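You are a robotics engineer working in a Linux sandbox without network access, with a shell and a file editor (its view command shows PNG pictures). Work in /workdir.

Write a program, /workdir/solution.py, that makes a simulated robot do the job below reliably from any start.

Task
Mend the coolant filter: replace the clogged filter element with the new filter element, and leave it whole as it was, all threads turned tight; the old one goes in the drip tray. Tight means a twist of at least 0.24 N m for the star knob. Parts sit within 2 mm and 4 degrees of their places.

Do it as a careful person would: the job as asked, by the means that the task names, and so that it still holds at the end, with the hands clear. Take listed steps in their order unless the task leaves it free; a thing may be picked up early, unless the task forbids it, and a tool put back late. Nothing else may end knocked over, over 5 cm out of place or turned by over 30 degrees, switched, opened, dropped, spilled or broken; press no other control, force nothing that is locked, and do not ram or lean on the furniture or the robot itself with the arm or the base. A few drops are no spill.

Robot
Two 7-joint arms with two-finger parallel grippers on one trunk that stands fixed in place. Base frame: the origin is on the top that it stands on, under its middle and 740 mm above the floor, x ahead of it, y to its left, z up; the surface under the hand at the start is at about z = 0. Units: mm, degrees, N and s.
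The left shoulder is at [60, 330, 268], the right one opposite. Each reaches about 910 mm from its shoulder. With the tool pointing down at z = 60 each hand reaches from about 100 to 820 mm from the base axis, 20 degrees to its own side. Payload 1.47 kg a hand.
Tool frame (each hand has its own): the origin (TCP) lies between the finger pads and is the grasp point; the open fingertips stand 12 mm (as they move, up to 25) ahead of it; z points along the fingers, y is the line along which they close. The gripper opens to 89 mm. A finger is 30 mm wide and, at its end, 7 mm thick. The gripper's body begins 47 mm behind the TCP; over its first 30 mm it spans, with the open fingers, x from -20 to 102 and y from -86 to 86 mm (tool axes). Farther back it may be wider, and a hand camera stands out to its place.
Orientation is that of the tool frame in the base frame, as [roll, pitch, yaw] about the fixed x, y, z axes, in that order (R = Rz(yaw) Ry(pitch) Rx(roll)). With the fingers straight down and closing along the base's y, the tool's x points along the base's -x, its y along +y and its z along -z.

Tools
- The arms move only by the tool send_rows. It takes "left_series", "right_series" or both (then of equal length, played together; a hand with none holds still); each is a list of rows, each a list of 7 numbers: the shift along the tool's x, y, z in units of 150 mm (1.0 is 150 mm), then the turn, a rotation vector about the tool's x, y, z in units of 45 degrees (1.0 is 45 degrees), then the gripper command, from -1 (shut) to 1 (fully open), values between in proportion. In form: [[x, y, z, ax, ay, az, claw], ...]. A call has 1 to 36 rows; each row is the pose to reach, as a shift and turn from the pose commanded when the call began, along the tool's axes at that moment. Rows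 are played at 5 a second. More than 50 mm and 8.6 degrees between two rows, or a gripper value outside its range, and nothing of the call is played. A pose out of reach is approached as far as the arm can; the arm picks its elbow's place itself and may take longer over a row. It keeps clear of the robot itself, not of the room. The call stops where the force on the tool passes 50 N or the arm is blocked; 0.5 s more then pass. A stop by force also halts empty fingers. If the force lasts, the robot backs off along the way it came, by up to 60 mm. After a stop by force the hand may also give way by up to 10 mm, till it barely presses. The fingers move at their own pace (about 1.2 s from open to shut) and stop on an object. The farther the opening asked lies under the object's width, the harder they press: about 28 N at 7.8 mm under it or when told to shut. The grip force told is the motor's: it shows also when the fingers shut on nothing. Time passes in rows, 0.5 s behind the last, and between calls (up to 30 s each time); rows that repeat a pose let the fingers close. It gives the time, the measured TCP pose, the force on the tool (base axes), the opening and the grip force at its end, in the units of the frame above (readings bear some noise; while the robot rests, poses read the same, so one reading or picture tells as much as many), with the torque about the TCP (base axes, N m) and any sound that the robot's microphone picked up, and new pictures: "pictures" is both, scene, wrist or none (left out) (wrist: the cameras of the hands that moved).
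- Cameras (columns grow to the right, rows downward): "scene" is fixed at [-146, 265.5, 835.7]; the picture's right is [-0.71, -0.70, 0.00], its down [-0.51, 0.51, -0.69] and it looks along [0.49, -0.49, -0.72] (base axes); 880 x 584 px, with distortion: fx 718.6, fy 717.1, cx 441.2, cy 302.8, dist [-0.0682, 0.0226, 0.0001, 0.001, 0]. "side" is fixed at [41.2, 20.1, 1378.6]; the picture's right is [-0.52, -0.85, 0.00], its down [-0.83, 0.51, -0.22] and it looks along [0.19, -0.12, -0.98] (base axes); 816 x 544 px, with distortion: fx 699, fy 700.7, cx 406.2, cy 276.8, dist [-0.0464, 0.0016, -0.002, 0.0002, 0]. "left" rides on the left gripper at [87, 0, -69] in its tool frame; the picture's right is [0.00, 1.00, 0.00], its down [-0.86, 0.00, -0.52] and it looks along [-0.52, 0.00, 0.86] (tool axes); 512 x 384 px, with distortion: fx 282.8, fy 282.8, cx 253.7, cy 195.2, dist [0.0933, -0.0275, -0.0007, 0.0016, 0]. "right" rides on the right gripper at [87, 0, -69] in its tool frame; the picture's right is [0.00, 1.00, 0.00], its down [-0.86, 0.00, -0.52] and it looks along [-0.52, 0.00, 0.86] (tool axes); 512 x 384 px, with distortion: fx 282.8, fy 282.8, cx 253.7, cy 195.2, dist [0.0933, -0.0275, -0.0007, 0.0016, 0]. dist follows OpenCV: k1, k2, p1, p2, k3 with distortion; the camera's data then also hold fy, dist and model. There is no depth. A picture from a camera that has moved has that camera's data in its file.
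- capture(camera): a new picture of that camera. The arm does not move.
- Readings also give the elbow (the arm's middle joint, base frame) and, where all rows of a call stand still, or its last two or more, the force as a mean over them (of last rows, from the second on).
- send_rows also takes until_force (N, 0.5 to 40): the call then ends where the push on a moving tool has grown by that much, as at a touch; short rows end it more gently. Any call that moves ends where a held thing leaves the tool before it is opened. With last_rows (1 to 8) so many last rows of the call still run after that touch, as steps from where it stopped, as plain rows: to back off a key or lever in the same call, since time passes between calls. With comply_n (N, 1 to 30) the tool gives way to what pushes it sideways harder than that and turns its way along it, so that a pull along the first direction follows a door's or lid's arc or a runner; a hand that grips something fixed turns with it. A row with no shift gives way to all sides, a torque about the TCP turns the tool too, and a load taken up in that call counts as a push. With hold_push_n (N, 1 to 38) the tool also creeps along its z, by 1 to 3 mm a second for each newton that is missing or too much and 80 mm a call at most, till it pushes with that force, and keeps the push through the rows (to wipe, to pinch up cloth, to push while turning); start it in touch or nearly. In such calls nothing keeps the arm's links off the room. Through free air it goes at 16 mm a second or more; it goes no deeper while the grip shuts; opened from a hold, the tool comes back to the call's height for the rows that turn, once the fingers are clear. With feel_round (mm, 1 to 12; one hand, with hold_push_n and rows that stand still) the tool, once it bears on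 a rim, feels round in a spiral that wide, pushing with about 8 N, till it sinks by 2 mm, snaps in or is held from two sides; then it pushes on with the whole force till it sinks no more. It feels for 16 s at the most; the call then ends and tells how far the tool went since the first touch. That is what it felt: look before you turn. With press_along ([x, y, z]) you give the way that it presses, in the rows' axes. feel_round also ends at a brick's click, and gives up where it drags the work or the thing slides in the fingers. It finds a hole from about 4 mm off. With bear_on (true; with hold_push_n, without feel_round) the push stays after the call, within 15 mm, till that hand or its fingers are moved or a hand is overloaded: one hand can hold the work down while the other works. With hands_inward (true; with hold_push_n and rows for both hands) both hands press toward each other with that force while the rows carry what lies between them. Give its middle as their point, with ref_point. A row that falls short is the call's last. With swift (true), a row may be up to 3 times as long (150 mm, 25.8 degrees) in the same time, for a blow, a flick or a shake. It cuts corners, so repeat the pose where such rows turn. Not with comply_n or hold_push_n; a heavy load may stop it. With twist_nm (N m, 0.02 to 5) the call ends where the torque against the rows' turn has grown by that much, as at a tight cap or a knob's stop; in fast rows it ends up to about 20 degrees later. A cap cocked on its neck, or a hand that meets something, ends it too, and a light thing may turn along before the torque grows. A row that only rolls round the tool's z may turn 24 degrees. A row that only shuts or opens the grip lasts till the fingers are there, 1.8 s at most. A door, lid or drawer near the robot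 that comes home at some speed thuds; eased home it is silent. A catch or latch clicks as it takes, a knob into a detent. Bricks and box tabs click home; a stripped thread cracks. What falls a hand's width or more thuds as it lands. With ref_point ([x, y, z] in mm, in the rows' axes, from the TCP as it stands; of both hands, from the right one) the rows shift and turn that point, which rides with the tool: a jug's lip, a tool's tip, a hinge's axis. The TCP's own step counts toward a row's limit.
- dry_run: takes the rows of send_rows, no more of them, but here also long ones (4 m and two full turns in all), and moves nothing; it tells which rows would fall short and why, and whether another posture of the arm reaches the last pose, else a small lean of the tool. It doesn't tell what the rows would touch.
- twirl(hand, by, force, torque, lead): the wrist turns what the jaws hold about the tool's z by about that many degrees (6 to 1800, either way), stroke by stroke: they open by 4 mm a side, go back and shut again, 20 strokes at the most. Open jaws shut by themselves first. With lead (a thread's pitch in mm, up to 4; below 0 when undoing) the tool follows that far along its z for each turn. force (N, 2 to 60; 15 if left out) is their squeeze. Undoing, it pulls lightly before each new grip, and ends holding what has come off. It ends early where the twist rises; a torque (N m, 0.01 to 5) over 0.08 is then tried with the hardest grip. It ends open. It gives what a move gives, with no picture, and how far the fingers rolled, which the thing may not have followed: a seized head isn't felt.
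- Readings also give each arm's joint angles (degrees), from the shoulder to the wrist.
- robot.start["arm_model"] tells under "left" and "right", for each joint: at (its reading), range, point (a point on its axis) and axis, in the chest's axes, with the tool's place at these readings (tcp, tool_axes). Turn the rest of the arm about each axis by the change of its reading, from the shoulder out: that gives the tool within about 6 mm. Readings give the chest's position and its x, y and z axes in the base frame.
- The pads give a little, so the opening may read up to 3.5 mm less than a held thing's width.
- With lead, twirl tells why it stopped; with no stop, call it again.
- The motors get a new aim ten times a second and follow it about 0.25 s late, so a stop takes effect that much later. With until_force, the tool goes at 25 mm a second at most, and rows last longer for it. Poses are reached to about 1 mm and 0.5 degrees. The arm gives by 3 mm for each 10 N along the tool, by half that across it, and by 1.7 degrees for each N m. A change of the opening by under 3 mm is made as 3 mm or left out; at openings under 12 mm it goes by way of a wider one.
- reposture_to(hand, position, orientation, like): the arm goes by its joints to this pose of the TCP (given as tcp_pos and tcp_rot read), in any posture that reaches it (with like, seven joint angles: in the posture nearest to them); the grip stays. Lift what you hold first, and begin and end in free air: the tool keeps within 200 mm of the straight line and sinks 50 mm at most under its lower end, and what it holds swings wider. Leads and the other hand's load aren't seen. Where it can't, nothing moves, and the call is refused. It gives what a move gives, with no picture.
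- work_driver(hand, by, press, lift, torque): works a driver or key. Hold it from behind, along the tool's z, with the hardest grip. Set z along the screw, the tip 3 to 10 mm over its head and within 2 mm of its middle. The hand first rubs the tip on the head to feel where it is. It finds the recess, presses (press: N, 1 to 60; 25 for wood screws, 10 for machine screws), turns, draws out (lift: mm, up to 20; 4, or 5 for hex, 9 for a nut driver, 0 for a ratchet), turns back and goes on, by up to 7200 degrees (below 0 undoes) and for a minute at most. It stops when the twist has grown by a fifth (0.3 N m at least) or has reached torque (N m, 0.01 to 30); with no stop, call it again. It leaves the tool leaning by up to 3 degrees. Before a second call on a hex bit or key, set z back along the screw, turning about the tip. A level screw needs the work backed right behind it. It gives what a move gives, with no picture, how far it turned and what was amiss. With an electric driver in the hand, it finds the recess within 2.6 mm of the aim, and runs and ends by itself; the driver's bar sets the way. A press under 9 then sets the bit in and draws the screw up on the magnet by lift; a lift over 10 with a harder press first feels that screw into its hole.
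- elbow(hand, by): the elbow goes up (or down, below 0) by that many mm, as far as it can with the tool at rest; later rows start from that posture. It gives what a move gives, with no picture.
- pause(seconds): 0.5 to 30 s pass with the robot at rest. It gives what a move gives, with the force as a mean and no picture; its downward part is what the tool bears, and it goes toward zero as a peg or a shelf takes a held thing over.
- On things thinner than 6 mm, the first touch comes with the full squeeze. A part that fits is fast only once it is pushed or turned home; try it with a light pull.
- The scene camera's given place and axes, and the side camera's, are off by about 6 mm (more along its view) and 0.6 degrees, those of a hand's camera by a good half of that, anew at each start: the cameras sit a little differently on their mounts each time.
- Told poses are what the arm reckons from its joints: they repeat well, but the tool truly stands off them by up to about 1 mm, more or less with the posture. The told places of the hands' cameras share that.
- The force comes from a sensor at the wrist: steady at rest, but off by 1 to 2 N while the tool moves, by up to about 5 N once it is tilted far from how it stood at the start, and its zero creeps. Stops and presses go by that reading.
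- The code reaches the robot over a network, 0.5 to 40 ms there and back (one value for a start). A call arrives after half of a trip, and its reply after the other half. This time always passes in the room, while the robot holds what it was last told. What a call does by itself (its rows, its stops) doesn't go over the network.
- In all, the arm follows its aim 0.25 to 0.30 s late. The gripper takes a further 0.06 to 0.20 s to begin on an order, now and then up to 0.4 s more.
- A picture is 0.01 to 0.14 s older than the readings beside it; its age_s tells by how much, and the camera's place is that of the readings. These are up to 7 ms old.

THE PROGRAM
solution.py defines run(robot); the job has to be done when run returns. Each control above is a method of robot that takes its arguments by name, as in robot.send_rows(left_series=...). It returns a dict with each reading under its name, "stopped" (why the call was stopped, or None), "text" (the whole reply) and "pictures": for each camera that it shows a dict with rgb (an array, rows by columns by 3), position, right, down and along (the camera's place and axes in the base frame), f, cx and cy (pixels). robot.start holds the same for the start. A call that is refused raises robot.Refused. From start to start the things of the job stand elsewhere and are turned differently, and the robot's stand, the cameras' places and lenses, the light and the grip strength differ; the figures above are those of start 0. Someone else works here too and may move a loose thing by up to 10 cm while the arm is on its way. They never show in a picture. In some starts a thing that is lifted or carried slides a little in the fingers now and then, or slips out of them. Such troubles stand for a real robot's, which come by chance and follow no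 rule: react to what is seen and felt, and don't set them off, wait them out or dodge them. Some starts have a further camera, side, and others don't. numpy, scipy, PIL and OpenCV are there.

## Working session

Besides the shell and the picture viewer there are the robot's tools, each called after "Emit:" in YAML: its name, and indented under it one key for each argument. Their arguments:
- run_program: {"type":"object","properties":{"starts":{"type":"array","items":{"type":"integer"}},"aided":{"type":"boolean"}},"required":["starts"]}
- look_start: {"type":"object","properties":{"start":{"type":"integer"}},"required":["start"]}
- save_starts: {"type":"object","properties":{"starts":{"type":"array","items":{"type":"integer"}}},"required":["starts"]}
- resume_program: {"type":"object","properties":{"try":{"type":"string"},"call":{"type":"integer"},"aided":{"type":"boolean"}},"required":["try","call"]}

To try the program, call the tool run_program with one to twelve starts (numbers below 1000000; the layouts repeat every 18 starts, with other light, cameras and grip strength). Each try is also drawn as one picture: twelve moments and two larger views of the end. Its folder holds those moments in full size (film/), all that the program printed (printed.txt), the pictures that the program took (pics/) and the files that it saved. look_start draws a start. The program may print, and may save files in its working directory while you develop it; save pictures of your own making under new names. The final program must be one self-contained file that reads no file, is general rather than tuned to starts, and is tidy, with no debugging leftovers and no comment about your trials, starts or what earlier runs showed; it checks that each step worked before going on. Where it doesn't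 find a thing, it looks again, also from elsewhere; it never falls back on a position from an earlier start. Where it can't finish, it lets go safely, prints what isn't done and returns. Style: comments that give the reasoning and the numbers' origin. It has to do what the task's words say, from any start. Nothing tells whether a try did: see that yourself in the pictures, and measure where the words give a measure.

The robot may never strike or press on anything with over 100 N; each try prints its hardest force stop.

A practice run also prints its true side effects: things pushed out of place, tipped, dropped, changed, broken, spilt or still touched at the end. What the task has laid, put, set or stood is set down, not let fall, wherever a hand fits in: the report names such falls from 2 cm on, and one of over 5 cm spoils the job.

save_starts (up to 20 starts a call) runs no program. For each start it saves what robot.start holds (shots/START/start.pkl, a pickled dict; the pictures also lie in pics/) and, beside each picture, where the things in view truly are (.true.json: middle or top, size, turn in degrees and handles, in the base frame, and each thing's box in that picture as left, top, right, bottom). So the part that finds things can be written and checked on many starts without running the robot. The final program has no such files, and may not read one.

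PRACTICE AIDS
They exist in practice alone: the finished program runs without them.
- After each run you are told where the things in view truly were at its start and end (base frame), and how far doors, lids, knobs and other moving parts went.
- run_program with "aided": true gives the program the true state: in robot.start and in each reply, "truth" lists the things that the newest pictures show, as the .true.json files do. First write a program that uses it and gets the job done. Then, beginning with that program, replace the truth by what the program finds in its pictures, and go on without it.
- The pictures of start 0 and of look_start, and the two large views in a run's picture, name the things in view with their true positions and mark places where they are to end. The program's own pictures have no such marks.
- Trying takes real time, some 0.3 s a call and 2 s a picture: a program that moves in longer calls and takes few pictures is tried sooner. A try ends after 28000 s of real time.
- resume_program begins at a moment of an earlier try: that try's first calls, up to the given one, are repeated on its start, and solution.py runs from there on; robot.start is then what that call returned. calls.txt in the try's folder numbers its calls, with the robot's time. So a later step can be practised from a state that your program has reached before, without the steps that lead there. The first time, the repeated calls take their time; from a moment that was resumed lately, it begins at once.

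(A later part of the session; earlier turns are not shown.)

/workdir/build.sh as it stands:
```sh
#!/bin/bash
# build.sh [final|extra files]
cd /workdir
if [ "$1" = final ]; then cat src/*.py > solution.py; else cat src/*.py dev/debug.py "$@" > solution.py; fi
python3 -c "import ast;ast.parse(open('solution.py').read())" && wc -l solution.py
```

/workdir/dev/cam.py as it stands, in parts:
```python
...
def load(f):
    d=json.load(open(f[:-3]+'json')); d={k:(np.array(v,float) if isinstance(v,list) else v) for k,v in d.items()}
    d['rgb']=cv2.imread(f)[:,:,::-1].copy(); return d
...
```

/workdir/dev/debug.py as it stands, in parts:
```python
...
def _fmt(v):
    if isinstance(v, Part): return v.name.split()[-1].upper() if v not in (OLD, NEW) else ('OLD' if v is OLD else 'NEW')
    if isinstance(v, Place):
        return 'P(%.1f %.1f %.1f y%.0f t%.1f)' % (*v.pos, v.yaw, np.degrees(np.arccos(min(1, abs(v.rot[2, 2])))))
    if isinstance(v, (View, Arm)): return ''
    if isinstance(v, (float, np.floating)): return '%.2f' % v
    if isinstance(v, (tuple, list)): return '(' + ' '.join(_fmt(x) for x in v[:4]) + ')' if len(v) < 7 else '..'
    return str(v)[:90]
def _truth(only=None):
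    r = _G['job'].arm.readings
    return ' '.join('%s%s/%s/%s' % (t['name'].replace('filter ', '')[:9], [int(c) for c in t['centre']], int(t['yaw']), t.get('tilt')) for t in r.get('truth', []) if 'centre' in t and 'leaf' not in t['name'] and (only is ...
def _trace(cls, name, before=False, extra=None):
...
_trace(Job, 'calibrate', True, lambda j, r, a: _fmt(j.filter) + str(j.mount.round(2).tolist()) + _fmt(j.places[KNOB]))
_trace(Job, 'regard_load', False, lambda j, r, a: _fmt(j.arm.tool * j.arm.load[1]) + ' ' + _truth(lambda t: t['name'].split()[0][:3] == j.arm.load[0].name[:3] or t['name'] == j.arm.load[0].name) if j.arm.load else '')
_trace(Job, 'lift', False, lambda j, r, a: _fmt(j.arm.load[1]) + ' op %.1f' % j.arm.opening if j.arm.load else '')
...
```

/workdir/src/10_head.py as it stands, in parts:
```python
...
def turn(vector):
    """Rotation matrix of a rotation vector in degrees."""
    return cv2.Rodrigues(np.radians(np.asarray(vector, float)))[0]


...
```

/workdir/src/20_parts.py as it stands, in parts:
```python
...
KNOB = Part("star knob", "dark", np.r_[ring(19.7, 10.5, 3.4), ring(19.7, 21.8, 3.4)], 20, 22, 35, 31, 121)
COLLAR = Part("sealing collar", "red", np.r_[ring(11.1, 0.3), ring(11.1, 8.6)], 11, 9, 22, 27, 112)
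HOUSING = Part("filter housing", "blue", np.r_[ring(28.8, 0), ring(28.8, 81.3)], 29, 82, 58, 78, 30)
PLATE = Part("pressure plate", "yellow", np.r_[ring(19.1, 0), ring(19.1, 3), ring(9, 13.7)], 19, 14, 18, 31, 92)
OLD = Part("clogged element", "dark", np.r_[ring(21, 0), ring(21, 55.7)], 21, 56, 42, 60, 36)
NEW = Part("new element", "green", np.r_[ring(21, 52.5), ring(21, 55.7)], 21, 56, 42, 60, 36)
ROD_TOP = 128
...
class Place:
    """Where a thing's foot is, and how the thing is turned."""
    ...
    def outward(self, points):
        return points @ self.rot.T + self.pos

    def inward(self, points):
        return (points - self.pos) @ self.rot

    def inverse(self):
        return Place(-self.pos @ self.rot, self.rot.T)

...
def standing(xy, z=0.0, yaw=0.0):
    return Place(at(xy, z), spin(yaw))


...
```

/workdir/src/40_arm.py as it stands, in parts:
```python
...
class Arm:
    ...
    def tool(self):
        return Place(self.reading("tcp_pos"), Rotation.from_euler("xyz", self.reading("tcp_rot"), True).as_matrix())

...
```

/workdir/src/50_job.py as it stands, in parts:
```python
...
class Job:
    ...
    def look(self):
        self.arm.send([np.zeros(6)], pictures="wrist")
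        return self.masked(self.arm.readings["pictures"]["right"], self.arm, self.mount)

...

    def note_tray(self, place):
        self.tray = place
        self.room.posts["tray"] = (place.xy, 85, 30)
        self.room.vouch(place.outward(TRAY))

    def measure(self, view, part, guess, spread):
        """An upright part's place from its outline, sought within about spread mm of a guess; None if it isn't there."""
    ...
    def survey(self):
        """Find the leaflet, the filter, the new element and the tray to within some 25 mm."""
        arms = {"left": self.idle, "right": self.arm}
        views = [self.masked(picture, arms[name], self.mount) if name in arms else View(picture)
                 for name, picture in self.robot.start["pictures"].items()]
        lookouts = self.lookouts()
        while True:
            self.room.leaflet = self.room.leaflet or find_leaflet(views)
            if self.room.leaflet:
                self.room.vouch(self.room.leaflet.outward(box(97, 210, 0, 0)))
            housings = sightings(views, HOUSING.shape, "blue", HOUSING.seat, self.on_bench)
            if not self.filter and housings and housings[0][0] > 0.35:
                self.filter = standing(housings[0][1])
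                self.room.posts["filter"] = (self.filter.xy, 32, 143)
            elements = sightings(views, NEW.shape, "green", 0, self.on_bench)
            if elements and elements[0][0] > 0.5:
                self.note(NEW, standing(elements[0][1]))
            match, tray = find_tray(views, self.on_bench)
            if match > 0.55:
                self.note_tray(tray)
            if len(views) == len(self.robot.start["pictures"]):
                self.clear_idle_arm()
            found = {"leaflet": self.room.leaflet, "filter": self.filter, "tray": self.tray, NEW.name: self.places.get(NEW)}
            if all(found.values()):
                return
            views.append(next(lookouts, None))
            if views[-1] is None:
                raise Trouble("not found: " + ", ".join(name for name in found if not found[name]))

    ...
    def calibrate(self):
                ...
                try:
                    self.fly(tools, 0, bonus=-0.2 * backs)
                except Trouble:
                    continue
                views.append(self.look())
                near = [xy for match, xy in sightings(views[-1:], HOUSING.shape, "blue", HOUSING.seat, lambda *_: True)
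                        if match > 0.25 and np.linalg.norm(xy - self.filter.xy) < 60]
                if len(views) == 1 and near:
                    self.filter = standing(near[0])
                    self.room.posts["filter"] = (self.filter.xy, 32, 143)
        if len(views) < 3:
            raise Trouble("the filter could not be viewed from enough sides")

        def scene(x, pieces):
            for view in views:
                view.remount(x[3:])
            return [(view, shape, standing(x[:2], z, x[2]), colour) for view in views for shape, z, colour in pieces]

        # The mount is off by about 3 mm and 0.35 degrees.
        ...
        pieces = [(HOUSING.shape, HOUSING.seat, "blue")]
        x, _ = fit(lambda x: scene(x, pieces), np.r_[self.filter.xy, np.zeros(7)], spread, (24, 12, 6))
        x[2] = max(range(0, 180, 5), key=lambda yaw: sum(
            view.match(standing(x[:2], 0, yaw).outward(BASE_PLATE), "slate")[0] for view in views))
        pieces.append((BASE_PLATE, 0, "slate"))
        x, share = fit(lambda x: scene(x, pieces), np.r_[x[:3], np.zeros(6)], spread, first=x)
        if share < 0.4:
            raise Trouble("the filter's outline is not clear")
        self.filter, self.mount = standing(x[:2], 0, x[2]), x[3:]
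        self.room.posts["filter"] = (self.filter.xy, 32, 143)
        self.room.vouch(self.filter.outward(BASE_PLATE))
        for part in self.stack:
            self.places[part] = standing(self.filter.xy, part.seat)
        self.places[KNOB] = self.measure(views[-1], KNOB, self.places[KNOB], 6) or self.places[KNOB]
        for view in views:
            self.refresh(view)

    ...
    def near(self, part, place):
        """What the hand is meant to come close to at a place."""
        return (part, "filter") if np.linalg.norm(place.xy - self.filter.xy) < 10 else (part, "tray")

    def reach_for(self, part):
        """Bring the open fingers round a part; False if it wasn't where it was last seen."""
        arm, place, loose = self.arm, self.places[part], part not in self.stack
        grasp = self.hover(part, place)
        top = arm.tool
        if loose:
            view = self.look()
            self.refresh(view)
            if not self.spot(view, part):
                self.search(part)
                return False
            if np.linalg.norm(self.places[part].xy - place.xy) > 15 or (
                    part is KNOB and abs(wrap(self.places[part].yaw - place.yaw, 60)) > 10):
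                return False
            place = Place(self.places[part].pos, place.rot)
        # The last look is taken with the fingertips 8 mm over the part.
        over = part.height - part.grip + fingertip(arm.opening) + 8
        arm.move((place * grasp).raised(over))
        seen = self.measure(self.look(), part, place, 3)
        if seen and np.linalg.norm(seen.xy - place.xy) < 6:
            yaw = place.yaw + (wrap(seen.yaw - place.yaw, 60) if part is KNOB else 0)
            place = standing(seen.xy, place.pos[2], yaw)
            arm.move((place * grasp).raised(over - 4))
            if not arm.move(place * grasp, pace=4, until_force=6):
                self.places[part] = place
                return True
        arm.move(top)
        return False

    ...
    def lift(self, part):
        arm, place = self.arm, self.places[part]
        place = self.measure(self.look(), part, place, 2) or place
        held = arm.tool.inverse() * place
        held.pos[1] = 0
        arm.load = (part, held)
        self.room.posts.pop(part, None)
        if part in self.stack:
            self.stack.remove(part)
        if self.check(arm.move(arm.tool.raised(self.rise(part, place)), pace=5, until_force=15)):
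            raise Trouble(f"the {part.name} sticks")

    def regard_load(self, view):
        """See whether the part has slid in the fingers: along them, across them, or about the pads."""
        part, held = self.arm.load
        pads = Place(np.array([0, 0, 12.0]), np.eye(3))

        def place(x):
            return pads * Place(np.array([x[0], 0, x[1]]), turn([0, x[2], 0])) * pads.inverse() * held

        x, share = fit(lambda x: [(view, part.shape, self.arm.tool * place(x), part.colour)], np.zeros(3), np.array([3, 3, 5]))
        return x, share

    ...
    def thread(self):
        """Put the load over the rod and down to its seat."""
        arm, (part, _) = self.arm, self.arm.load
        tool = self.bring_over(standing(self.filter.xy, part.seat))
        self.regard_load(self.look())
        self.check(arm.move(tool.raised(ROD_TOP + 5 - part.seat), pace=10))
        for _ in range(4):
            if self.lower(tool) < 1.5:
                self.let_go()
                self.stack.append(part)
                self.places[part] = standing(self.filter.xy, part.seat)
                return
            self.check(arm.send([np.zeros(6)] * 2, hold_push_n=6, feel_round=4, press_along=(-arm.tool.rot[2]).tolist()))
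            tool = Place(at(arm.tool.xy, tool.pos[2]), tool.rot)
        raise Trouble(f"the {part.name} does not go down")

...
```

View /workdir/start0/pics/000_scene.png

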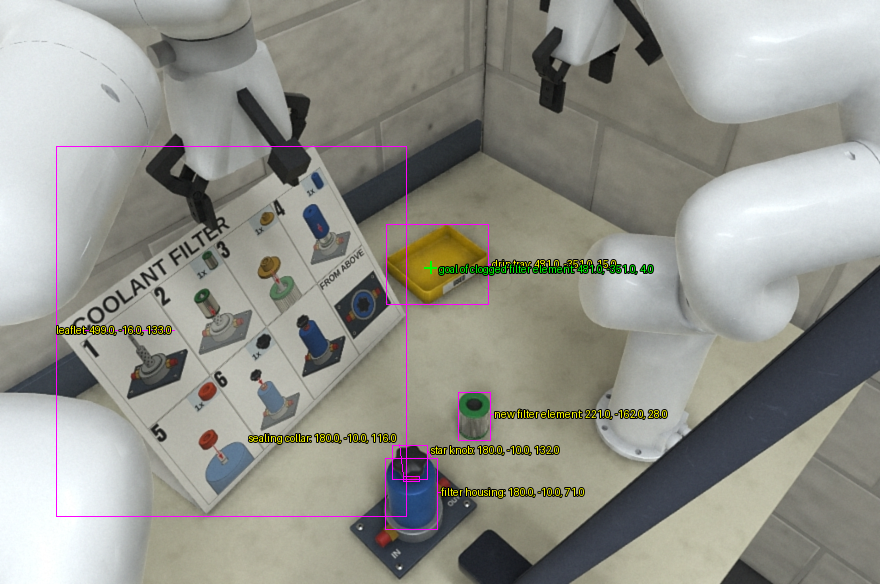

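```bash
cd /workdir; python3 - <<'E'
import re
p='src/50_job.py'; s=open(p).read()
s=s.replace('''                self.filter = standing(housings[0][1])
                self.room.posts["filter"] = (self.filter.xy, 32, 143)
''','''                self.note_filter(standing(housings[0][1]))
''')
s=s.replace('''                    self.filter = standing(near[0])
                    self.room.posts["filter"] = (self.filter.xy, 32, 143)
''','''                    self.note_filter(standing(near[0]))
''')
s=s.replace('''        self.filter, self.mount = standing(x[:2], 0, x[2]), x[3:]
        self.room.posts["filter"] = (self.filter.xy, 32, 143)
''','''        self.mount = x[3:]
        self.note_filter(standing(x[:2], 0, x[2]))
''')
s=s.replace('''    def note_tray(self, place):''','''    def note_filter(self, place):
        self.filter = place
        self.room.posts["filter"] = (place.xy, 32, max([82] + [part.seat + part.height for part in self.stack]))
        self.room.posts["rod"] = (place.xy, 5, ROD_TOP)

    def note_tray(self, place):''')
s=s.replace('''(part, "filter") if''','''(part, "filter", "rod") if''')
s=s.replace('''        held = arm.tool.inverse() * place
        held.pos[1] = 0
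        arm.load = (part, held)
''','''        arm.load = (part, arm.tool.inverse() * place)
        self.bias = np.zeros(4)
        self.bias, _ = self.regard_load(view)
''')
s=s.replace('''        place = self.measure(self.look(), part, place, 2) or place
''','''        view = self.look()
        place = self.measure(view, part, place, 2) or place
''')
s=s.replace('''            self.stack.remove(part)
''','''            self.stack.remove(part)
            self.note_filter(self.filter)
''')
s=s.replace('''Place(np.array([x[0], 0, x[1]]), turn([0, x[2], 0]))''','''Place(x[:3], turn([0, x[3], 0]))''')
s=s.replace('''np.zeros(3), np.array([3, 3, 5]))
        return x, share''','''np.zeros(4), np.array([3, 1, 3, 5]))
        return x - self.bias, share''')
s=s.replace('''                self.stack.append(part)
''','''                self.stack.append(part)
                self.note_filter(self.filter)
''')
open(p,'w').write(s)
p='dev/debug.py'; s=open(p).read()
s=s.replace('''_trace(Job, 'regard_load', False, lambda j, r, a: _fmt(j.arm.tool * j.arm.load[1]) + ' ' + _truth(lambda t: t['name'].split()[0][:3] == j.arm.load[0].name[:3] or t['name'] == j.arm.load[0].name) if j.arm.load else '')''',
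'''def _held(j):
    part, held = j.arm.load
    key = {KNOB: 'knob', COLLAR: 'collar', HOUSING: 'housing', PLATE: 'pressure', OLD: 'clogged', NEW: 'new'}[part]
    t = [t for t in j.arm.readings.get('truth', []) if key in t['name'] and 'centre' in t]
    if not t: return ''
    mid = held.outward(np.array([0, 0, part.height / 2]))
    return 'TRUEdiff %s tilt %s' % (j.arm.tool.inward(np.array(t[0]['centre'])) - mid, t[0].get('tilt'))
_trace(Job, 'regard_load', False, lambda j, r, a: _held(j))''')
open(p,'w').write(s)
E
./build.sh
```

```text
1110 solution.py
```

Emit:
run_program:
  starts: [0,1,2,3,4,5]
  aided: true

```text
start 0: the program ran to its end; ended at 715 s after 232 calls; force stops 0; side effects: none; picture: runs/013_start0/film.png
truly, at the start (base frame, mm): new filter element middle [221.0, -162.0, 28.0], turned 152.0 degrees; filter housing middle [180.0, -10.0, 71.0], turned -90.0 degrees; sealing collar middle [180.0, -10.0, 116.0], turned -90.0 degrees; star knob middle [180.0, -10.0, 132.0], turned -90.0 degrees; tray top [481.0, -351.0, 4.0], turned -94.0 degrees; leaflet middle [499.0, -16.0, 133.0], turned -80.0 degrees; drip tray middle [481.0, -351.0, 15.0], turned -94.0 degrees
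truly, at the end (base frame, mm): new filter element middle [180.0, -10.0, 64.0], turned 172.0 degrees; filter housing middle [180.0, -10.0, 71.0], turned -90.0 degrees; sealing collar middle [180.0, -10.0, 117.0], turned -90.0 degrees; star knob middle [180.0, -10.0, 132.0], turned -104.0 degrees; tray top [481.0, -351.0, 4.0], turned -94.0 degrees; leaflet middle [499.0, -16.0, 133.0], turned -80.0 degrees
 by as much as was asked; the commanded 
 lower P(180.5 -9.3 108.2 y60 t0.3) = 0.30 
 let_go = P(180.4 -9.7 30.3 y20 t0.1) 
> pick COLLAR call 173
 reach_for COLLAR = True P(102.4 152.1 0.0 y0 t0.0) q[ 83  22   2 126  -1  33 126]
  regard_load  = ([-0.9  0.1  0.9 -0.2] 0.82) TRUEdiff [ 1.2  0.  -0.5] tilt 0
 lift COLLAR = None P(-1.0 -1.0 26.9 y-40 t0.1) op 21.7
> thread call 184
 bring_over P(181.1 -9.9 112.0 y0 t0.0) = P(182.4 -9.4 138.9 y60 t0.1) 
 regard_load  = ([-0.9  2.3  0.8 -0.1] 0.90) TRUEdiff [0.7 1.5 0.2] tilt 0
  #189 send_rows t519 P(182.0 -9.9 155.5 y60 t0.4) op 21.7 F [ 0.3  0.1 -0.1] stopped in row 5 (right hand): the force on the tool changed by as much as was asked; the commanded  
  #190 send_rows t520 P(182.3 -9.6 155.5 y60 t0.4) op 21.7 F [ 0.4  0.6 -0.4] stopped in row 4 (right hand): the force on the tool changed by as much as was asked; the commanded  
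 lower P(182.4 -9.4 138.9 y60 t0.1) = 16.60 
 #191 send_rows t525 P(179.8 -9.8 139.1 y60 t0.4) op 21.7 F [-0.2  0.3  0.3] stopped in row 2 (right hand): it sank and bears again, or is held from two sides; the commanded pos ['the right tool went since the first touch: [-2.6, -0.7, -16.5]']
  #192 send_rows t526 P(179.9 -9.7 139.1 y60 t0.5) op 21.7 F [-0.1  0.1 -0.2] stopped in row 3 (right hand): the force on the tool changed by as much as was asked; the commanded  
 lower P(179.8 -9.8 138.9 y60 t0.1) = 0.20 
 let_go = P(178.4 -10.2 112.2 y100 t0.5) 
> pick KNOB call 194
 reach_for KNOB = True P(212.7 170.2 0.0 y20 t0.0) q[ 70  27   3 116  -2  37  -5]
  regard_load  = ([-1.5  0.   0.9  1. ] 0.59) TRUEdiff [ 0.4 -0.8 -0. ] tilt 0
 lift KNOB = None P(-1.0 1.7 31.5 y60 t0.1) op 34.4
> screw_on call 205
 bring_over P(181.1 -9.9 128.0 y0 t0.0) = P(180.1 -8.1 159.5 y60 t0.1) 
 regard_load  = ([ 0.9 -0.3 -0.1 -0.9] 0.95) TRUEdiff [ 0.4 -1.4 -0.2] tilt 0
  #210 send_rows t552 P(179.8 -9.4 159.6 y61 t0.7) op 34.4 F [-1.7 -2.4  1.2] stopped in row 5 (right hand): the force on the tool changed by as much as was asked; the commanded  
 lower P(180.1 -8.1 159.5 y60 t0.1) = 0.10 
 #211 twirl t597 P(179.3 -9.7 157.5 y-120 t0.1) op 51.1 F [ 0.2  0.2 -0.6]  ['fingers rolled: 720.0', 'strokes: 5']
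 #212 twirl t649 P(178.7 -11.1 156.1 y-121 t0.9) op 51.1 F [ 0.3  0.6 -0.6]  ['fingers rolled: 720.0', 'strokes: 5']
 #213 twirl t699 P(179.2 -9.9 154.5 y-63 t0.5) op 51.1 F [ 0.1  0.7 -0.9] the twist at the wrist rose to the torque asked for ['fingers rolled: 498.0', 'strokes: 5']
 > tighten call 213
cpu 10

start 1: the program ran to its end; ended at 702 s after 227 calls; force stops 0; side effects: none; picture: runs/013_start1/film.png
truly, at the start (base frame, mm): new filter element middle [152.0, 147.0, 28.0], turned 66.0 degrees; filter housing middle [230.0, 140.0, 71.0], turned -90.0 degrees; star knob middle [230.0, 140.0, 132.0], turned -90.0 degrees; tray top [457.0, -250.0, 4.0], turned -90.0 degrees; drip tray middle [457.0, -250.0, 15.0], turned -90.0 degrees; leaflet middle [475.0, 221.0, 133.0], turned -81.0 degrees
truly, at the end (base frame, mm): new filter element middle [230.0, 140.0, 64.0], turned -34.0 degrees; filter housing middle [230.0, 140.0, 71.0], turned -90.0 degrees; sealing collar middle [230.0, 140.0, 117.0], turned -110.0 degrees; star knob middle [230.0, 140.0, 132.0], turned 82.0 degrees; clogged filter element middle [463.0, -249.0, 32.0], turned 10.0 degrees; tray top [457.0, -250.0, 4.0], turned -90.0 degrees; leaflet middle [475.0, 221.0, 133.0], turned -81.0 degrees
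10 reposture_to t530 P(230.2 140.9 184.2 y61 t0.3) op 34.5 F [ 0.1  0.1 -0.5]  ['head pan, tilt: [5.7, 64.3]']
 bring_over P(228.9 141.9 128.0 y0 t0.0) = P(229.7 141.5 158.4 y61 t0.1) 
 #211 send_rows t532 P(230.2 140.9 184.0 y61 t0.2) op 34.5 F [ 0.1  0.2 -0.5]  ['head pan, tilt: [5.7, 64.3]']
 regard_load  = ([ 0.2 -0.1 -0.  -0.3] 0.98) TRUEdiff [-0.9  1.1  0.6] tilt 0
 #212 send_rows t533 P(229.3 141.8 162.7 y61 t0.3) op 34.5 F [ 0.1  0.2 -0.5]  ['head pan, tilt: [5.7, 64.3]']
  #213 send_rows t534 P(229.9 141.4 158.7 y61 t0.2) op 34.5 F [ 0.2 -0.5 -0.3] stopped in row 4 (right hand): the force on the tool changed by as much as was asked; the commanded  ['head pan, tilt: [5.7, 64.3]']
 lower P(229.7 141.5 158.4 y61 t0.1) = 0.30 
 #214 twirl t588 P(229.6 140.7 156.6 y61 t0.2) op 51.2 F [ 0.   0.3 -0.5]  ['head pan, tilt: [5.7, 64.3]', 'fingers rolled: 720.0', 'strokes: 6']
 #215 twirl t642 P(229.1 139.9 155.0 y61 t0.7) op 51.2 F [ 0.   0.2 -0.4]  ['head pan, tilt: [5.7, 64.3]', 'fingers rolled: 720.0', 'strokes: 6']
 #216 twirl t692 P(229.8 140.4 153.3 y117 t1.4) op 51.2 F [ 0.2  0.2 -0.5] the twist at the wrist rose to the torque asked for ['head pan, tilt: [5.7, 64.3]', 'fingers rolled: 527.0', 'strokes: 6']
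 > tighten call 216
  #217 send_rows t693 P(229.8 140.4 153.4 y117 t1.3) op 34.8 F [ 0.1  0.1 -0.3]  ['head pan, tilt: [5.7, 64.3]']
  #218 send_rows t694 P(229.8 140.5 153.4 y115 t1.3) op 34.5 F [ 0.7  0.3 -0.4]  ['head pan, tilt: [5.7, 64.3]']
  #219 send_rows t695 P(229.8 140.5 153.4 y115 t1.3) op 34.5 F [ 0.3  0.3 -0.4]  ['head pan, tilt: [5.7, 64.3]']
  #220 send_rows t696 P(229.8 140.5 153.4 y115 t1.3) op 34.5 F [ 0.1  0.2 -0.4]  ['head pan, tilt: [5.7, 64.3]']
  #221 send_rows t696 P(229.8 140.5 153.4 y115 t1.3) op 34.5 F [ 0.2  0.3 -0.5]  ['head pan, tilt: [5.7, 64.3]']
  #222 send_rows t697 P(229.8 140.5 153.4 y112 t1.4) op 34.5 F [ 0.2 -1.1 -0.5]  ['head pan, tilt: [5.7, 64.3]']
  #223 send_rows t698 P(229.8 140.5 153.4 y112 t1.4) op 34.5 F [ 0.2 -1.2 -0.6]  ['head pan, tilt: [5.7, 64.3]']
  #224 send_rows t698 P(229.8 140.5 153.4 y112 t1.4) op 34.5 F [ 0.3 -1.2 -0.5]  ['head pan, tilt: [5.7, 64.3]']
  #225 send_rows t699 P(229.8 140.5 153.4 y112 t1.4) op 34.5 F [ 0.  -1.2 -0.3]  ['head pan, tilt: [5.7, 64.3]']
 #226 send_rows t700 P(229.8 140.6 153.4 y111 t1.4) op 55.2 F [ 0.1  0.3 -0.6]  ['head pan, tilt: [5.7, 64.3]']
 #227 send_rows t702 P(229.9 139.9 233.3 y111 t1.4) op 55.2 F [ 0.   0.3 -0.9]  ['head pan, tilt: [5.7, 64.3]']
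cpu 11

start 2: the program ran to its end; ended at 244 s after 54 calls; force stops 0; side effects: cf collar is still touched; picture: runs/013_start2/film.png
truly, at the start (base frame, mm): new filter element middle [366.0, 119.0, 28.0], turned -142.0 degrees; filter housing middle [230.0, 140.0, 71.0], turned -90.0 degrees; star knob middle [230.0, 140.0, 132.0], turned -90.0 degrees; tray top [446.0, -247.0, 4.0], turned -102.0 degrees; leaflet middle [549.0, 216.0, 133.0], turned -91.0 degrees; drip tray middle [446.0, -247.0, 15.0], turned -102.0 degrees
truly, at the end (base frame, mm): new filter element middle [366.0, 119.0, 28.0], turned -142.0 degrees; filter housing middle [230.0, 140.0, 71.0], turned -90.0 degrees; sealing collar middle [230.0, 140.0, 158.0], turned -90.0 degrees; star knob middle [262.0, -38.0, 11.0], turned -90.0 degrees; tray top [446.0, -247.0, 4.0], turned -102.0 degrees; leaflet middle [549.0, 216.0, 133.0], turned -91.0 degrees
> survey call 0
survey = None P(228.4 138.5 0.0 y0 t0.0)P(447.1 -245.7 0.0 y-12 t0.0)P(363.3 126.7 0.0 y0 t0.0)P(545.0 215.0 0.0 y0 t0.0)
> calibrate call 2
calibrate = None P(230.1 140.3 0.0 y-0 t0.0)[-1.68, 0.82, 5.53, 0.1, -0.07, -0.05]P(230.5 140.7 121.0 y60 t0.0)
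> unscrew call 23
 reach_for KNOB = True P(230.2 140.7 121.0 y60 t0.0) q[ 68  11   2 117  -1  52  10]
 #31 twirl t112 P(230.3 139.4 154.6 y60 t0.7) op 51.2 F [ 0.3 -0.3  0.1]  ['fingers rolled: -720.0', 'strokes: 6']
 #32 twirl t178 P(230.7 139.8 157.5 y61 t0.7) op 51.2 F [-0.1  0.  -0.1]  ['fingers rolled: -720.0', 'strokes: 6']
 #33 twirl t216 P(230.0 139.9 165.1 y-99 t0.7) op 34.4 F [-0.2 -0.6 -0.3] it has come off its thread and is still held ['fingers rolled: -560.0', 'strokes: 4']
  regard_load  = ([-0.7  0.3  0.8 -0.1] 0.91) TRUEdiff [0.4 0.7 1. ] tilt 1
 lift KNOB = None P(-1.3 -0.7 31.0 y0 t0.7) op 34.4
> park call 36
   REFUSED reposture_to it found no way there; nothing moved
 bring_over P(260.0 -40.0 0.0 y0 t0.0) = P(261.3 -38.9 31.0 y60 t0.7) 
 regard_load  = ([ 1.9 -0.3 -0.4 -0.6] 0.95) TRUEdiff [1.5 0.4 0.6] tilt 1
  #42 send_rows t230 P(261.6 -38.2 31.6 y60 t0.6) op 34.4 F [ 0.  -0.9  1.1] stopped in row 12 (right hand): the force on the tool changed by as much as was asked; the commanded 
 lower P(261.3 -38.9 31.0 y60 t0.7) = 0.60 
 let_go = P(260.3 -39.3 0.6 y60 t0.1) 
> pick COLLAR call 44
 reach_for COLLAR = True P(229.8 139.5 112.0 y0 t0.0) q[ 70  12   1 118   0  50 -10]
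  regard_load  = ([-0.4  0.   0.5 -0.2] 0.63) TRUEdiff [ 0.8  0.5 -0.5] tilt 0
 lift COLLAR = None P(-0.2 -0.4 27.4 y80 t0.1) op 21.6
> park call 54
 ! bring_over Trouble the hand has no room there
! park Trouble the hand has no room there
Not done: the hand has no room there
cpu 5

start 3: the program ran to its end; ended at 730 s after 230 calls; force stops 0; side effects: none; picture: runs/013_start3/film.png
truly, at the start (base frame, mm): new filter element middle [327.0, 100.0, 28.0], turned 120.0 degrees; filter housing middle [230.0, 140.0, 71.0], turned -90.0 degrees; sealing collar middle [230.0, 140.0, 116.0], turned -90.0 degrees; star knob middle [230.0, 140.0, 132.0], turned -90.0 degrees; tray top [612.0, -201.0, 4.0], turned -74.0 degrees; leaflet middle [559.0, 139.0, 133.0], turned -103.0 degrees; drip tray middle [612.0, -201.0, 15.0], turned -74.0 degrees
truly, at the end (base frame, mm): new filter element middle [230.0, 140.0, 64.0], turned 180.0 degrees; filter housing middle [230.0, 140.0, 71.0], turned -91.0 degrees; sealing collar middle [230.0, 140.0, 117.0], turned -110.0 degrees; star knob middle [230.0, 140.0, 132.0], turned 75.0 degrees; tray top [612.0, -201.0, 4.0], turned -74.0 degrees; leaflet middle [559.0, 139.0, 133.0], turned -103.0 degrees
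he tool changed by as much as was asked; the commanded 
 lower P(228.9 138.3 107.8 y80 t0.1) = 0.00 
 let_go = P(230.6 138.2 30.0 y-0 t0.2) 
> pick COLLAR call 171
 reach_for COLLAR = True P(360.3 210.0 0.0 y-0 t0.0) q[61 43  0 90  1 47  0]
  regard_load  = ([-0.7 -0.   0.7  0.6] 0.83) TRUEdiff [ 3.  -1.1 -0.5] tilt 0
 lift COLLAR = None P(0.0 0.4 26.6 y60 t0.2) op 21.6
> thread call 182
 bring_over P(229.7 137.6 112.0 y0 t0.0) = P(229.4 137.7 138.6 y60 t0.2) 
 regard_load  = ([-0.3 -0.1  0.5 -0.4] 0.90) TRUEdiff [ 2.9 -0.3 -0.1] tilt 0
  #187 send_rows t520 P(229.4 138.4 153.9 y60 t0.2) op 21.6 F [1.  0.7 0.5] stopped in row 6 (right hand): the force on the tool changed by as much as was asked; the commanded  
  #188 send_rows t522 P(229.3 138.2 153.7 y60 t0.2) op 21.6 F [1.  0.5 0.5] stopped in row 4 (right hand): the force on the tool changed by as much as was asked; the commanded  
 lower P(229.4 137.7 138.6 y60 t0.2) = 15.10 
 #189 send_rows t526 P(229.2 137.1 138.1 y60 t0.1) op 21.6 F [1.1 1.3 0.7] stopped in row 2 (right hand): it sank and bears again, or is held from two sides; the commanded pos ['the right tool went since the first touch: [-0.2, -1.1, -15.6]']
  #190 send_rows t527 P(229.2 137.2 138.1 y60 t0.1) op 21.6 F [1.1 1.1 0.6] stopped in row 3 (right hand): the force on the tool changed by as much as was asked; the commanded  
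 lower P(229.2 137.1 138.6 y60 t0.2) = -0.50 
 let_go = P(229.6 137.0 111.5 y-0 t0.1) 
> pick KNOB call 192
 reach_for KNOB = True P(260.0 -51.8 0.0 y2 t0.0) q[ 24   1  30 156  -2  23  -6]
  regard_load  = ([-1.4  0.   0.8  1.2] 0.58) TRUEdiff [ 2.7 -0.6  0. ] tilt 0
 lift KNOB = None P(-1.2 0.4 30.6 y61 t0.4) op 34.4
> screw_on call 203
 bring_over P(229.7 137.6 128.0 y0 t0.0) = P(229.8 138.7 158.6 y61 t0.4) 
 regard_load  = ([ 0.4 -0.3 -0.4 -0.4] 0.93) TRUEdiff [ 2.  -1.4 -0.3] tilt 0
  #208 send_rows t554 P(229.8 138.6 158.4 y61 t0.3) op 34.4 F [1.1 1.1 0.1] stopped in row 6 (right hand): the force on the tool changed by as much as was asked; the commanded  
 lower P(229.8 138.7 158.6 y61 t0.4) = -0.20 
 #209 twirl t608 P(230.2 139.5 157.3 y60 t1.0) op 51.1 F [ 1.   0.7 -0.1]  ['fingers rolled: 720.0', 'strokes: 6']
 #210 twirl t663 P(230.1 139.4 155.4 y60 t0.9) op 51.1 F [0.6 0.5 0.1]  ['fingers rolled: 720.0', 'strokes: 6']
 #211 twirl t714 P(230.0 138.8 154.8 y116 t1.7) op 51.6 F [1.  0.6 0.1] the twist at the wrist rose to the torque asked for ['fingers rolled: 525.0', 'strokes: 6']
 > tighten call 211
cpu 11

start 4: the program ran to its end; ended at 694 s after 223 calls; force stops 0; side effects: none; picture: runs/013_start4/film.png
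truly, at the start (base frame, mm): new filter element middle [337.0, 109.0, 28.0], turned -145.0 degrees; filter housing middle [180.0, 190.0, 71.0], turned -90.0 degrees; star knob middle [180.0, 190.0, 132.0], turned -90.0 degrees; tray top [444.0, -237.0, 4.0], turned -93.0 degrees; leaflet middle [516.0, 246.0, 133.0], turned -86.0 degrees; drip tray middle [444.0, -237.0, 15.0], turned -93.0 degrees
truly, at the end (base frame, mm): new filter element middle [180.0, 190.0, 64.0], turned -124.0 degrees; filter housing middle [180.0, 190.0, 71.0], turned -90.0 degrees; star knob middle [180.0, 190.0, 132.0], turned 100.0 degrees; clogged filter element middle [442.0, -237.0, 32.0], turned -130.0 degrees; tray top [444.0, -237.0, 4.0], turned -93.0 degrees; leaflet middle [516.0, 246.0, 133.0], turned -86.0 degrees
d pan, tilt: [-0.7, 60.0]']
  #206 reposture_to t524 P(180.9 192.1 183.4 y80 t0.2) op 34.3 F [ 0.4  0.2 -0.3]  ['head pan, tilt: [-0.7, 60.0]']
 bring_over P(179.3 190.7 128.0 y0 t0.0) = P(180.9 191.7 159.1 y80 t0.1) 
 #207 send_rows t525 P(180.6 191.6 184.2 y80 t0.2) op 34.3 F [0.5 0.4 0. ]  ['head pan, tilt: [-0.7, 60.0]']
 regard_load  = ([ 0.4 -0.   0.5 -0.4] 0.93) TRUEdiff [0.5 0.9 0.1] tilt 0
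 #208 send_rows t526 P(181.3 192.0 164.3 y80 t0.4) op 34.3 F [ 0.6 -0.2 -0.2]  ['head pan, tilt: [-0.7, 60.0]']
  #209 send_rows t528 P(180.3 190.9 158.9 y80 t0.4) op 34.3 F [-0.2 -2.3  1.1] stopped in row 5 (right hand): the force on the tool changed by as much as was asked; the commanded  ['head pan, tilt: [-0.7, 60.0]']
 lower P(180.9 191.7 159.1 y80 t0.1) = -0.20 
 #210 twirl t581 P(180.2 190.0 156.5 y80 t0.2) op 51.2 F [0.3 0.2 0.2]  ['head pan, tilt: [-0.7, 60.0]', 'fingers rolled: 720.0', 'strokes: 6']
 #211 twirl t634 P(180.1 190.5 154.8 y80 t0.9) op 51.2 F [0.5 0.2 0.3]  ['head pan, tilt: [-0.7, 60.0]', 'fingers rolled: 720.0', 'strokes: 6']
 #212 twirl t684 P(179.9 190.0 153.5 y76 t1.4) op 51.2 F [0.6 0.2 0.5] the twist at the wrist rose to the torque asked for ['head pan, tilt: [-0.7, 60.0]', 'fingers rolled: 522.0', 'strokes: 6']
 > tighten call 212
  #213 send_rows t686 P(179.9 190.0 153.5 y76 t1.4) op 34.9 F [0.6 0.3 1.1]  ['head pan, tilt: [-0.7, 60.0]']
  #214 send_rows t686 P(180.0 190.1 153.5 y74 t1.4) op 34.3 F [1.2 0.2 0.7]  ['head pan, tilt: [-0.7, 60.0]']
  #215 send_rows t687 P(180.0 190.1 153.5 y73 t1.5) op 34.3 F [ 0.4 -1.5  2. ]  ['head pan, tilt: [-0.7, 60.0]']
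  #216 send_rows t688 P(180.0 190.1 153.5 y73 t1.5) op 34.3 F [0.6 1.3 0.3]  ['head pan, tilt: [-0.7, 60.0]']
  #217 send_rows t689 P(180.0 190.1 153.5 y73 t1.3) op 34.3 F [1.3 3.4 0.2]  ['head pan, tilt: [-0.7, 60.0]']
  #218 send_rows t689 P(180.0 190.1 153.5 y71 t1.5) op 34.3 F [1.3 0.3 0.5]  ['head pan, tilt: [-0.7, 60.0]']
  #219 send_rows t690 P(180.0 190.1 153.5 y70 t1.5) op 34.3 F [ 1.  -0.1  0.8]  ['head pan, tilt: [-0.7, 60.0]']
  #220 send_rows t691 P(180.0 190.1 153.5 y70 t1.5) op 34.3 F [1.2 0.  0.7]  ['head pan, tilt: [-0.7, 60.0]']
  #221 send_rows t692 P(180.0 190.1 153.5 y70 t1.5) op 34.9 F [1.  0.  0.8]  ['head pan, tilt: [-0.7, 60.0]']
 #222 send_rows t693 P(180.0 190.1 153.5 y70 t1.6) op 55.3 F [0.3 0.2 0.4]  ['head pan, tilt: [-0.7, 60.0]']
 #223 send_rows t694 P(179.6 189.4 233.4 y69 t1.4) op 55.3 F [-0.3 -0.2  0.1]  ['head pan, tilt: [-0.7, 60.0]']
cpu 11

start 5: the program ran to its end; ended at 251 s after 53 calls; force stops 0; side effects: cf collar is still touched; picture: runs/013_start5/film.png
truly, at the start (base frame, mm): new filter element middle [229.0, 2.0, 28.0], turned 141.0 degrees; filter housing middle [230.0, 140.0, 71.0], turned -90.0 degrees; sealing collar middle [230.0, 140.0, 116.0], turned -90.0 degrees; star knob middle [230.0, 140.0, 132.0], turned -90.0 degrees; tray top [449.0, -217.0, 4.0], turned -121.0 degrees; leaflet middle [493.0, 123.0, 133.0], turned -90.0 degrees; drip tray middle [449.0, -217.0, 15.0], turned -121.0 degrees
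truly, at the end (base frame, mm): new filter element middle [229.0, 2.0, 28.0], turned 141.0 degrees; filter housing middle [230.0, 140.0, 71.0], turned -90.0 degrees; sealing collar middle [230.0, 140.0, 158.0], turned -90.0 degrees; star knob middle [309.0, -92.0, 11.0], turned -110.0 degrees; tray top [449.0, -217.0, 4.0], turned -121.0 degrees; leaflet middle [493.0, 123.0, 133.0], turned -90.0 degrees
> survey call 0
survey = None P(234.3 141.5 0.0 y0 t0.0)P(447.8 -224.6 0.0 y148 t0.0)P(236.9 -4.2 0.0 y0 t0.0)P(490.0 120.0 0.0 y0 t0.0)
> calibrate call 2
calibrate = None P(230.2 138.0 0.0 y-0 t0.0)[1.61, 3.14, -1.43, -0.14, 0.38, 0.18]P(230.3 138.2 121.0 y60 t0.0)
> unscrew call 23
 reach_for KNOB = True P(229.9 137.9 121.0 y60 t0.0) q[ 71  10  -1 117   0  52  10]
 #31 twirl t120 P(230.0 139.5 154.7 y59 t1.1) op 51.3 F [ 0.   0.1 -0.1]  ['fingers rolled: -720.0', 'strokes: 7']
 #32 twirl t174 P(230.6 140.6 157.8 y-120 t0.7) op 51.3 F [ 0.2  0.2 -0.2]  ['fingers rolled: -720.0', 'strokes: 5']
 #33 twirl t221 P(230.7 139.7 165.1 y-100 t0.4) op 34.3 F [ 0.1  0.3 -0.5] it has come off its thread and is still held ['fingers rolled: -560.0', 'strokes: 4']
  regard_load  = ([-1.2  0.7  1.1  1.5] 0.74) TRUEdiff [-1.7  0.7  1. ] tilt 0
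 lift KNOB = None P(2.2 -0.9 31.0 y-0 t0.4) op 34.3
> park call 36
 bring_over P(310.0 -90.0 0.0 y0 t0.0) = P(308.9 -92.3 31.0 y40 t0.4) 
 regard_load  = ([-3.1  1.4  0.1  0.3] 0.93) TRUEdiff [-2.3  0.7  1. ] tilt 0
  #41 send_rows t235 P(309.3 -92.6 31.9 y40 t0.3) op 34.3 F [ 0.3  0.4 -0.1] stopped in row 12 (right hand): the force on the tool changed by as much as was asked; the commanded 
 lower P(308.9 -92.3 31.0 y40 t0.4) = 0.90 
 let_go = P(310.4 -90.3 0.9 y40 t0.1) 
> pick COLLAR call 43
 reach_for COLLAR = True P(229.9 137.0 112.0 y0 t0.0) q[ 70  11   0 119   0  50 -10]
  regard_load  = ([-0.3 -0.   0.3  0.1] 0.69) TRUEdiff [ 3.4 -0.1 -0.5] tilt 0
 lift COLLAR = None P(-0.8 -0.0 26.2 y80 t0.2) op 21.6
> park call 53
 ! bring_over Trouble the hand has no room there
! park Trouble the hand has no room there
Not done: the hand has no room there
cpu 5
```

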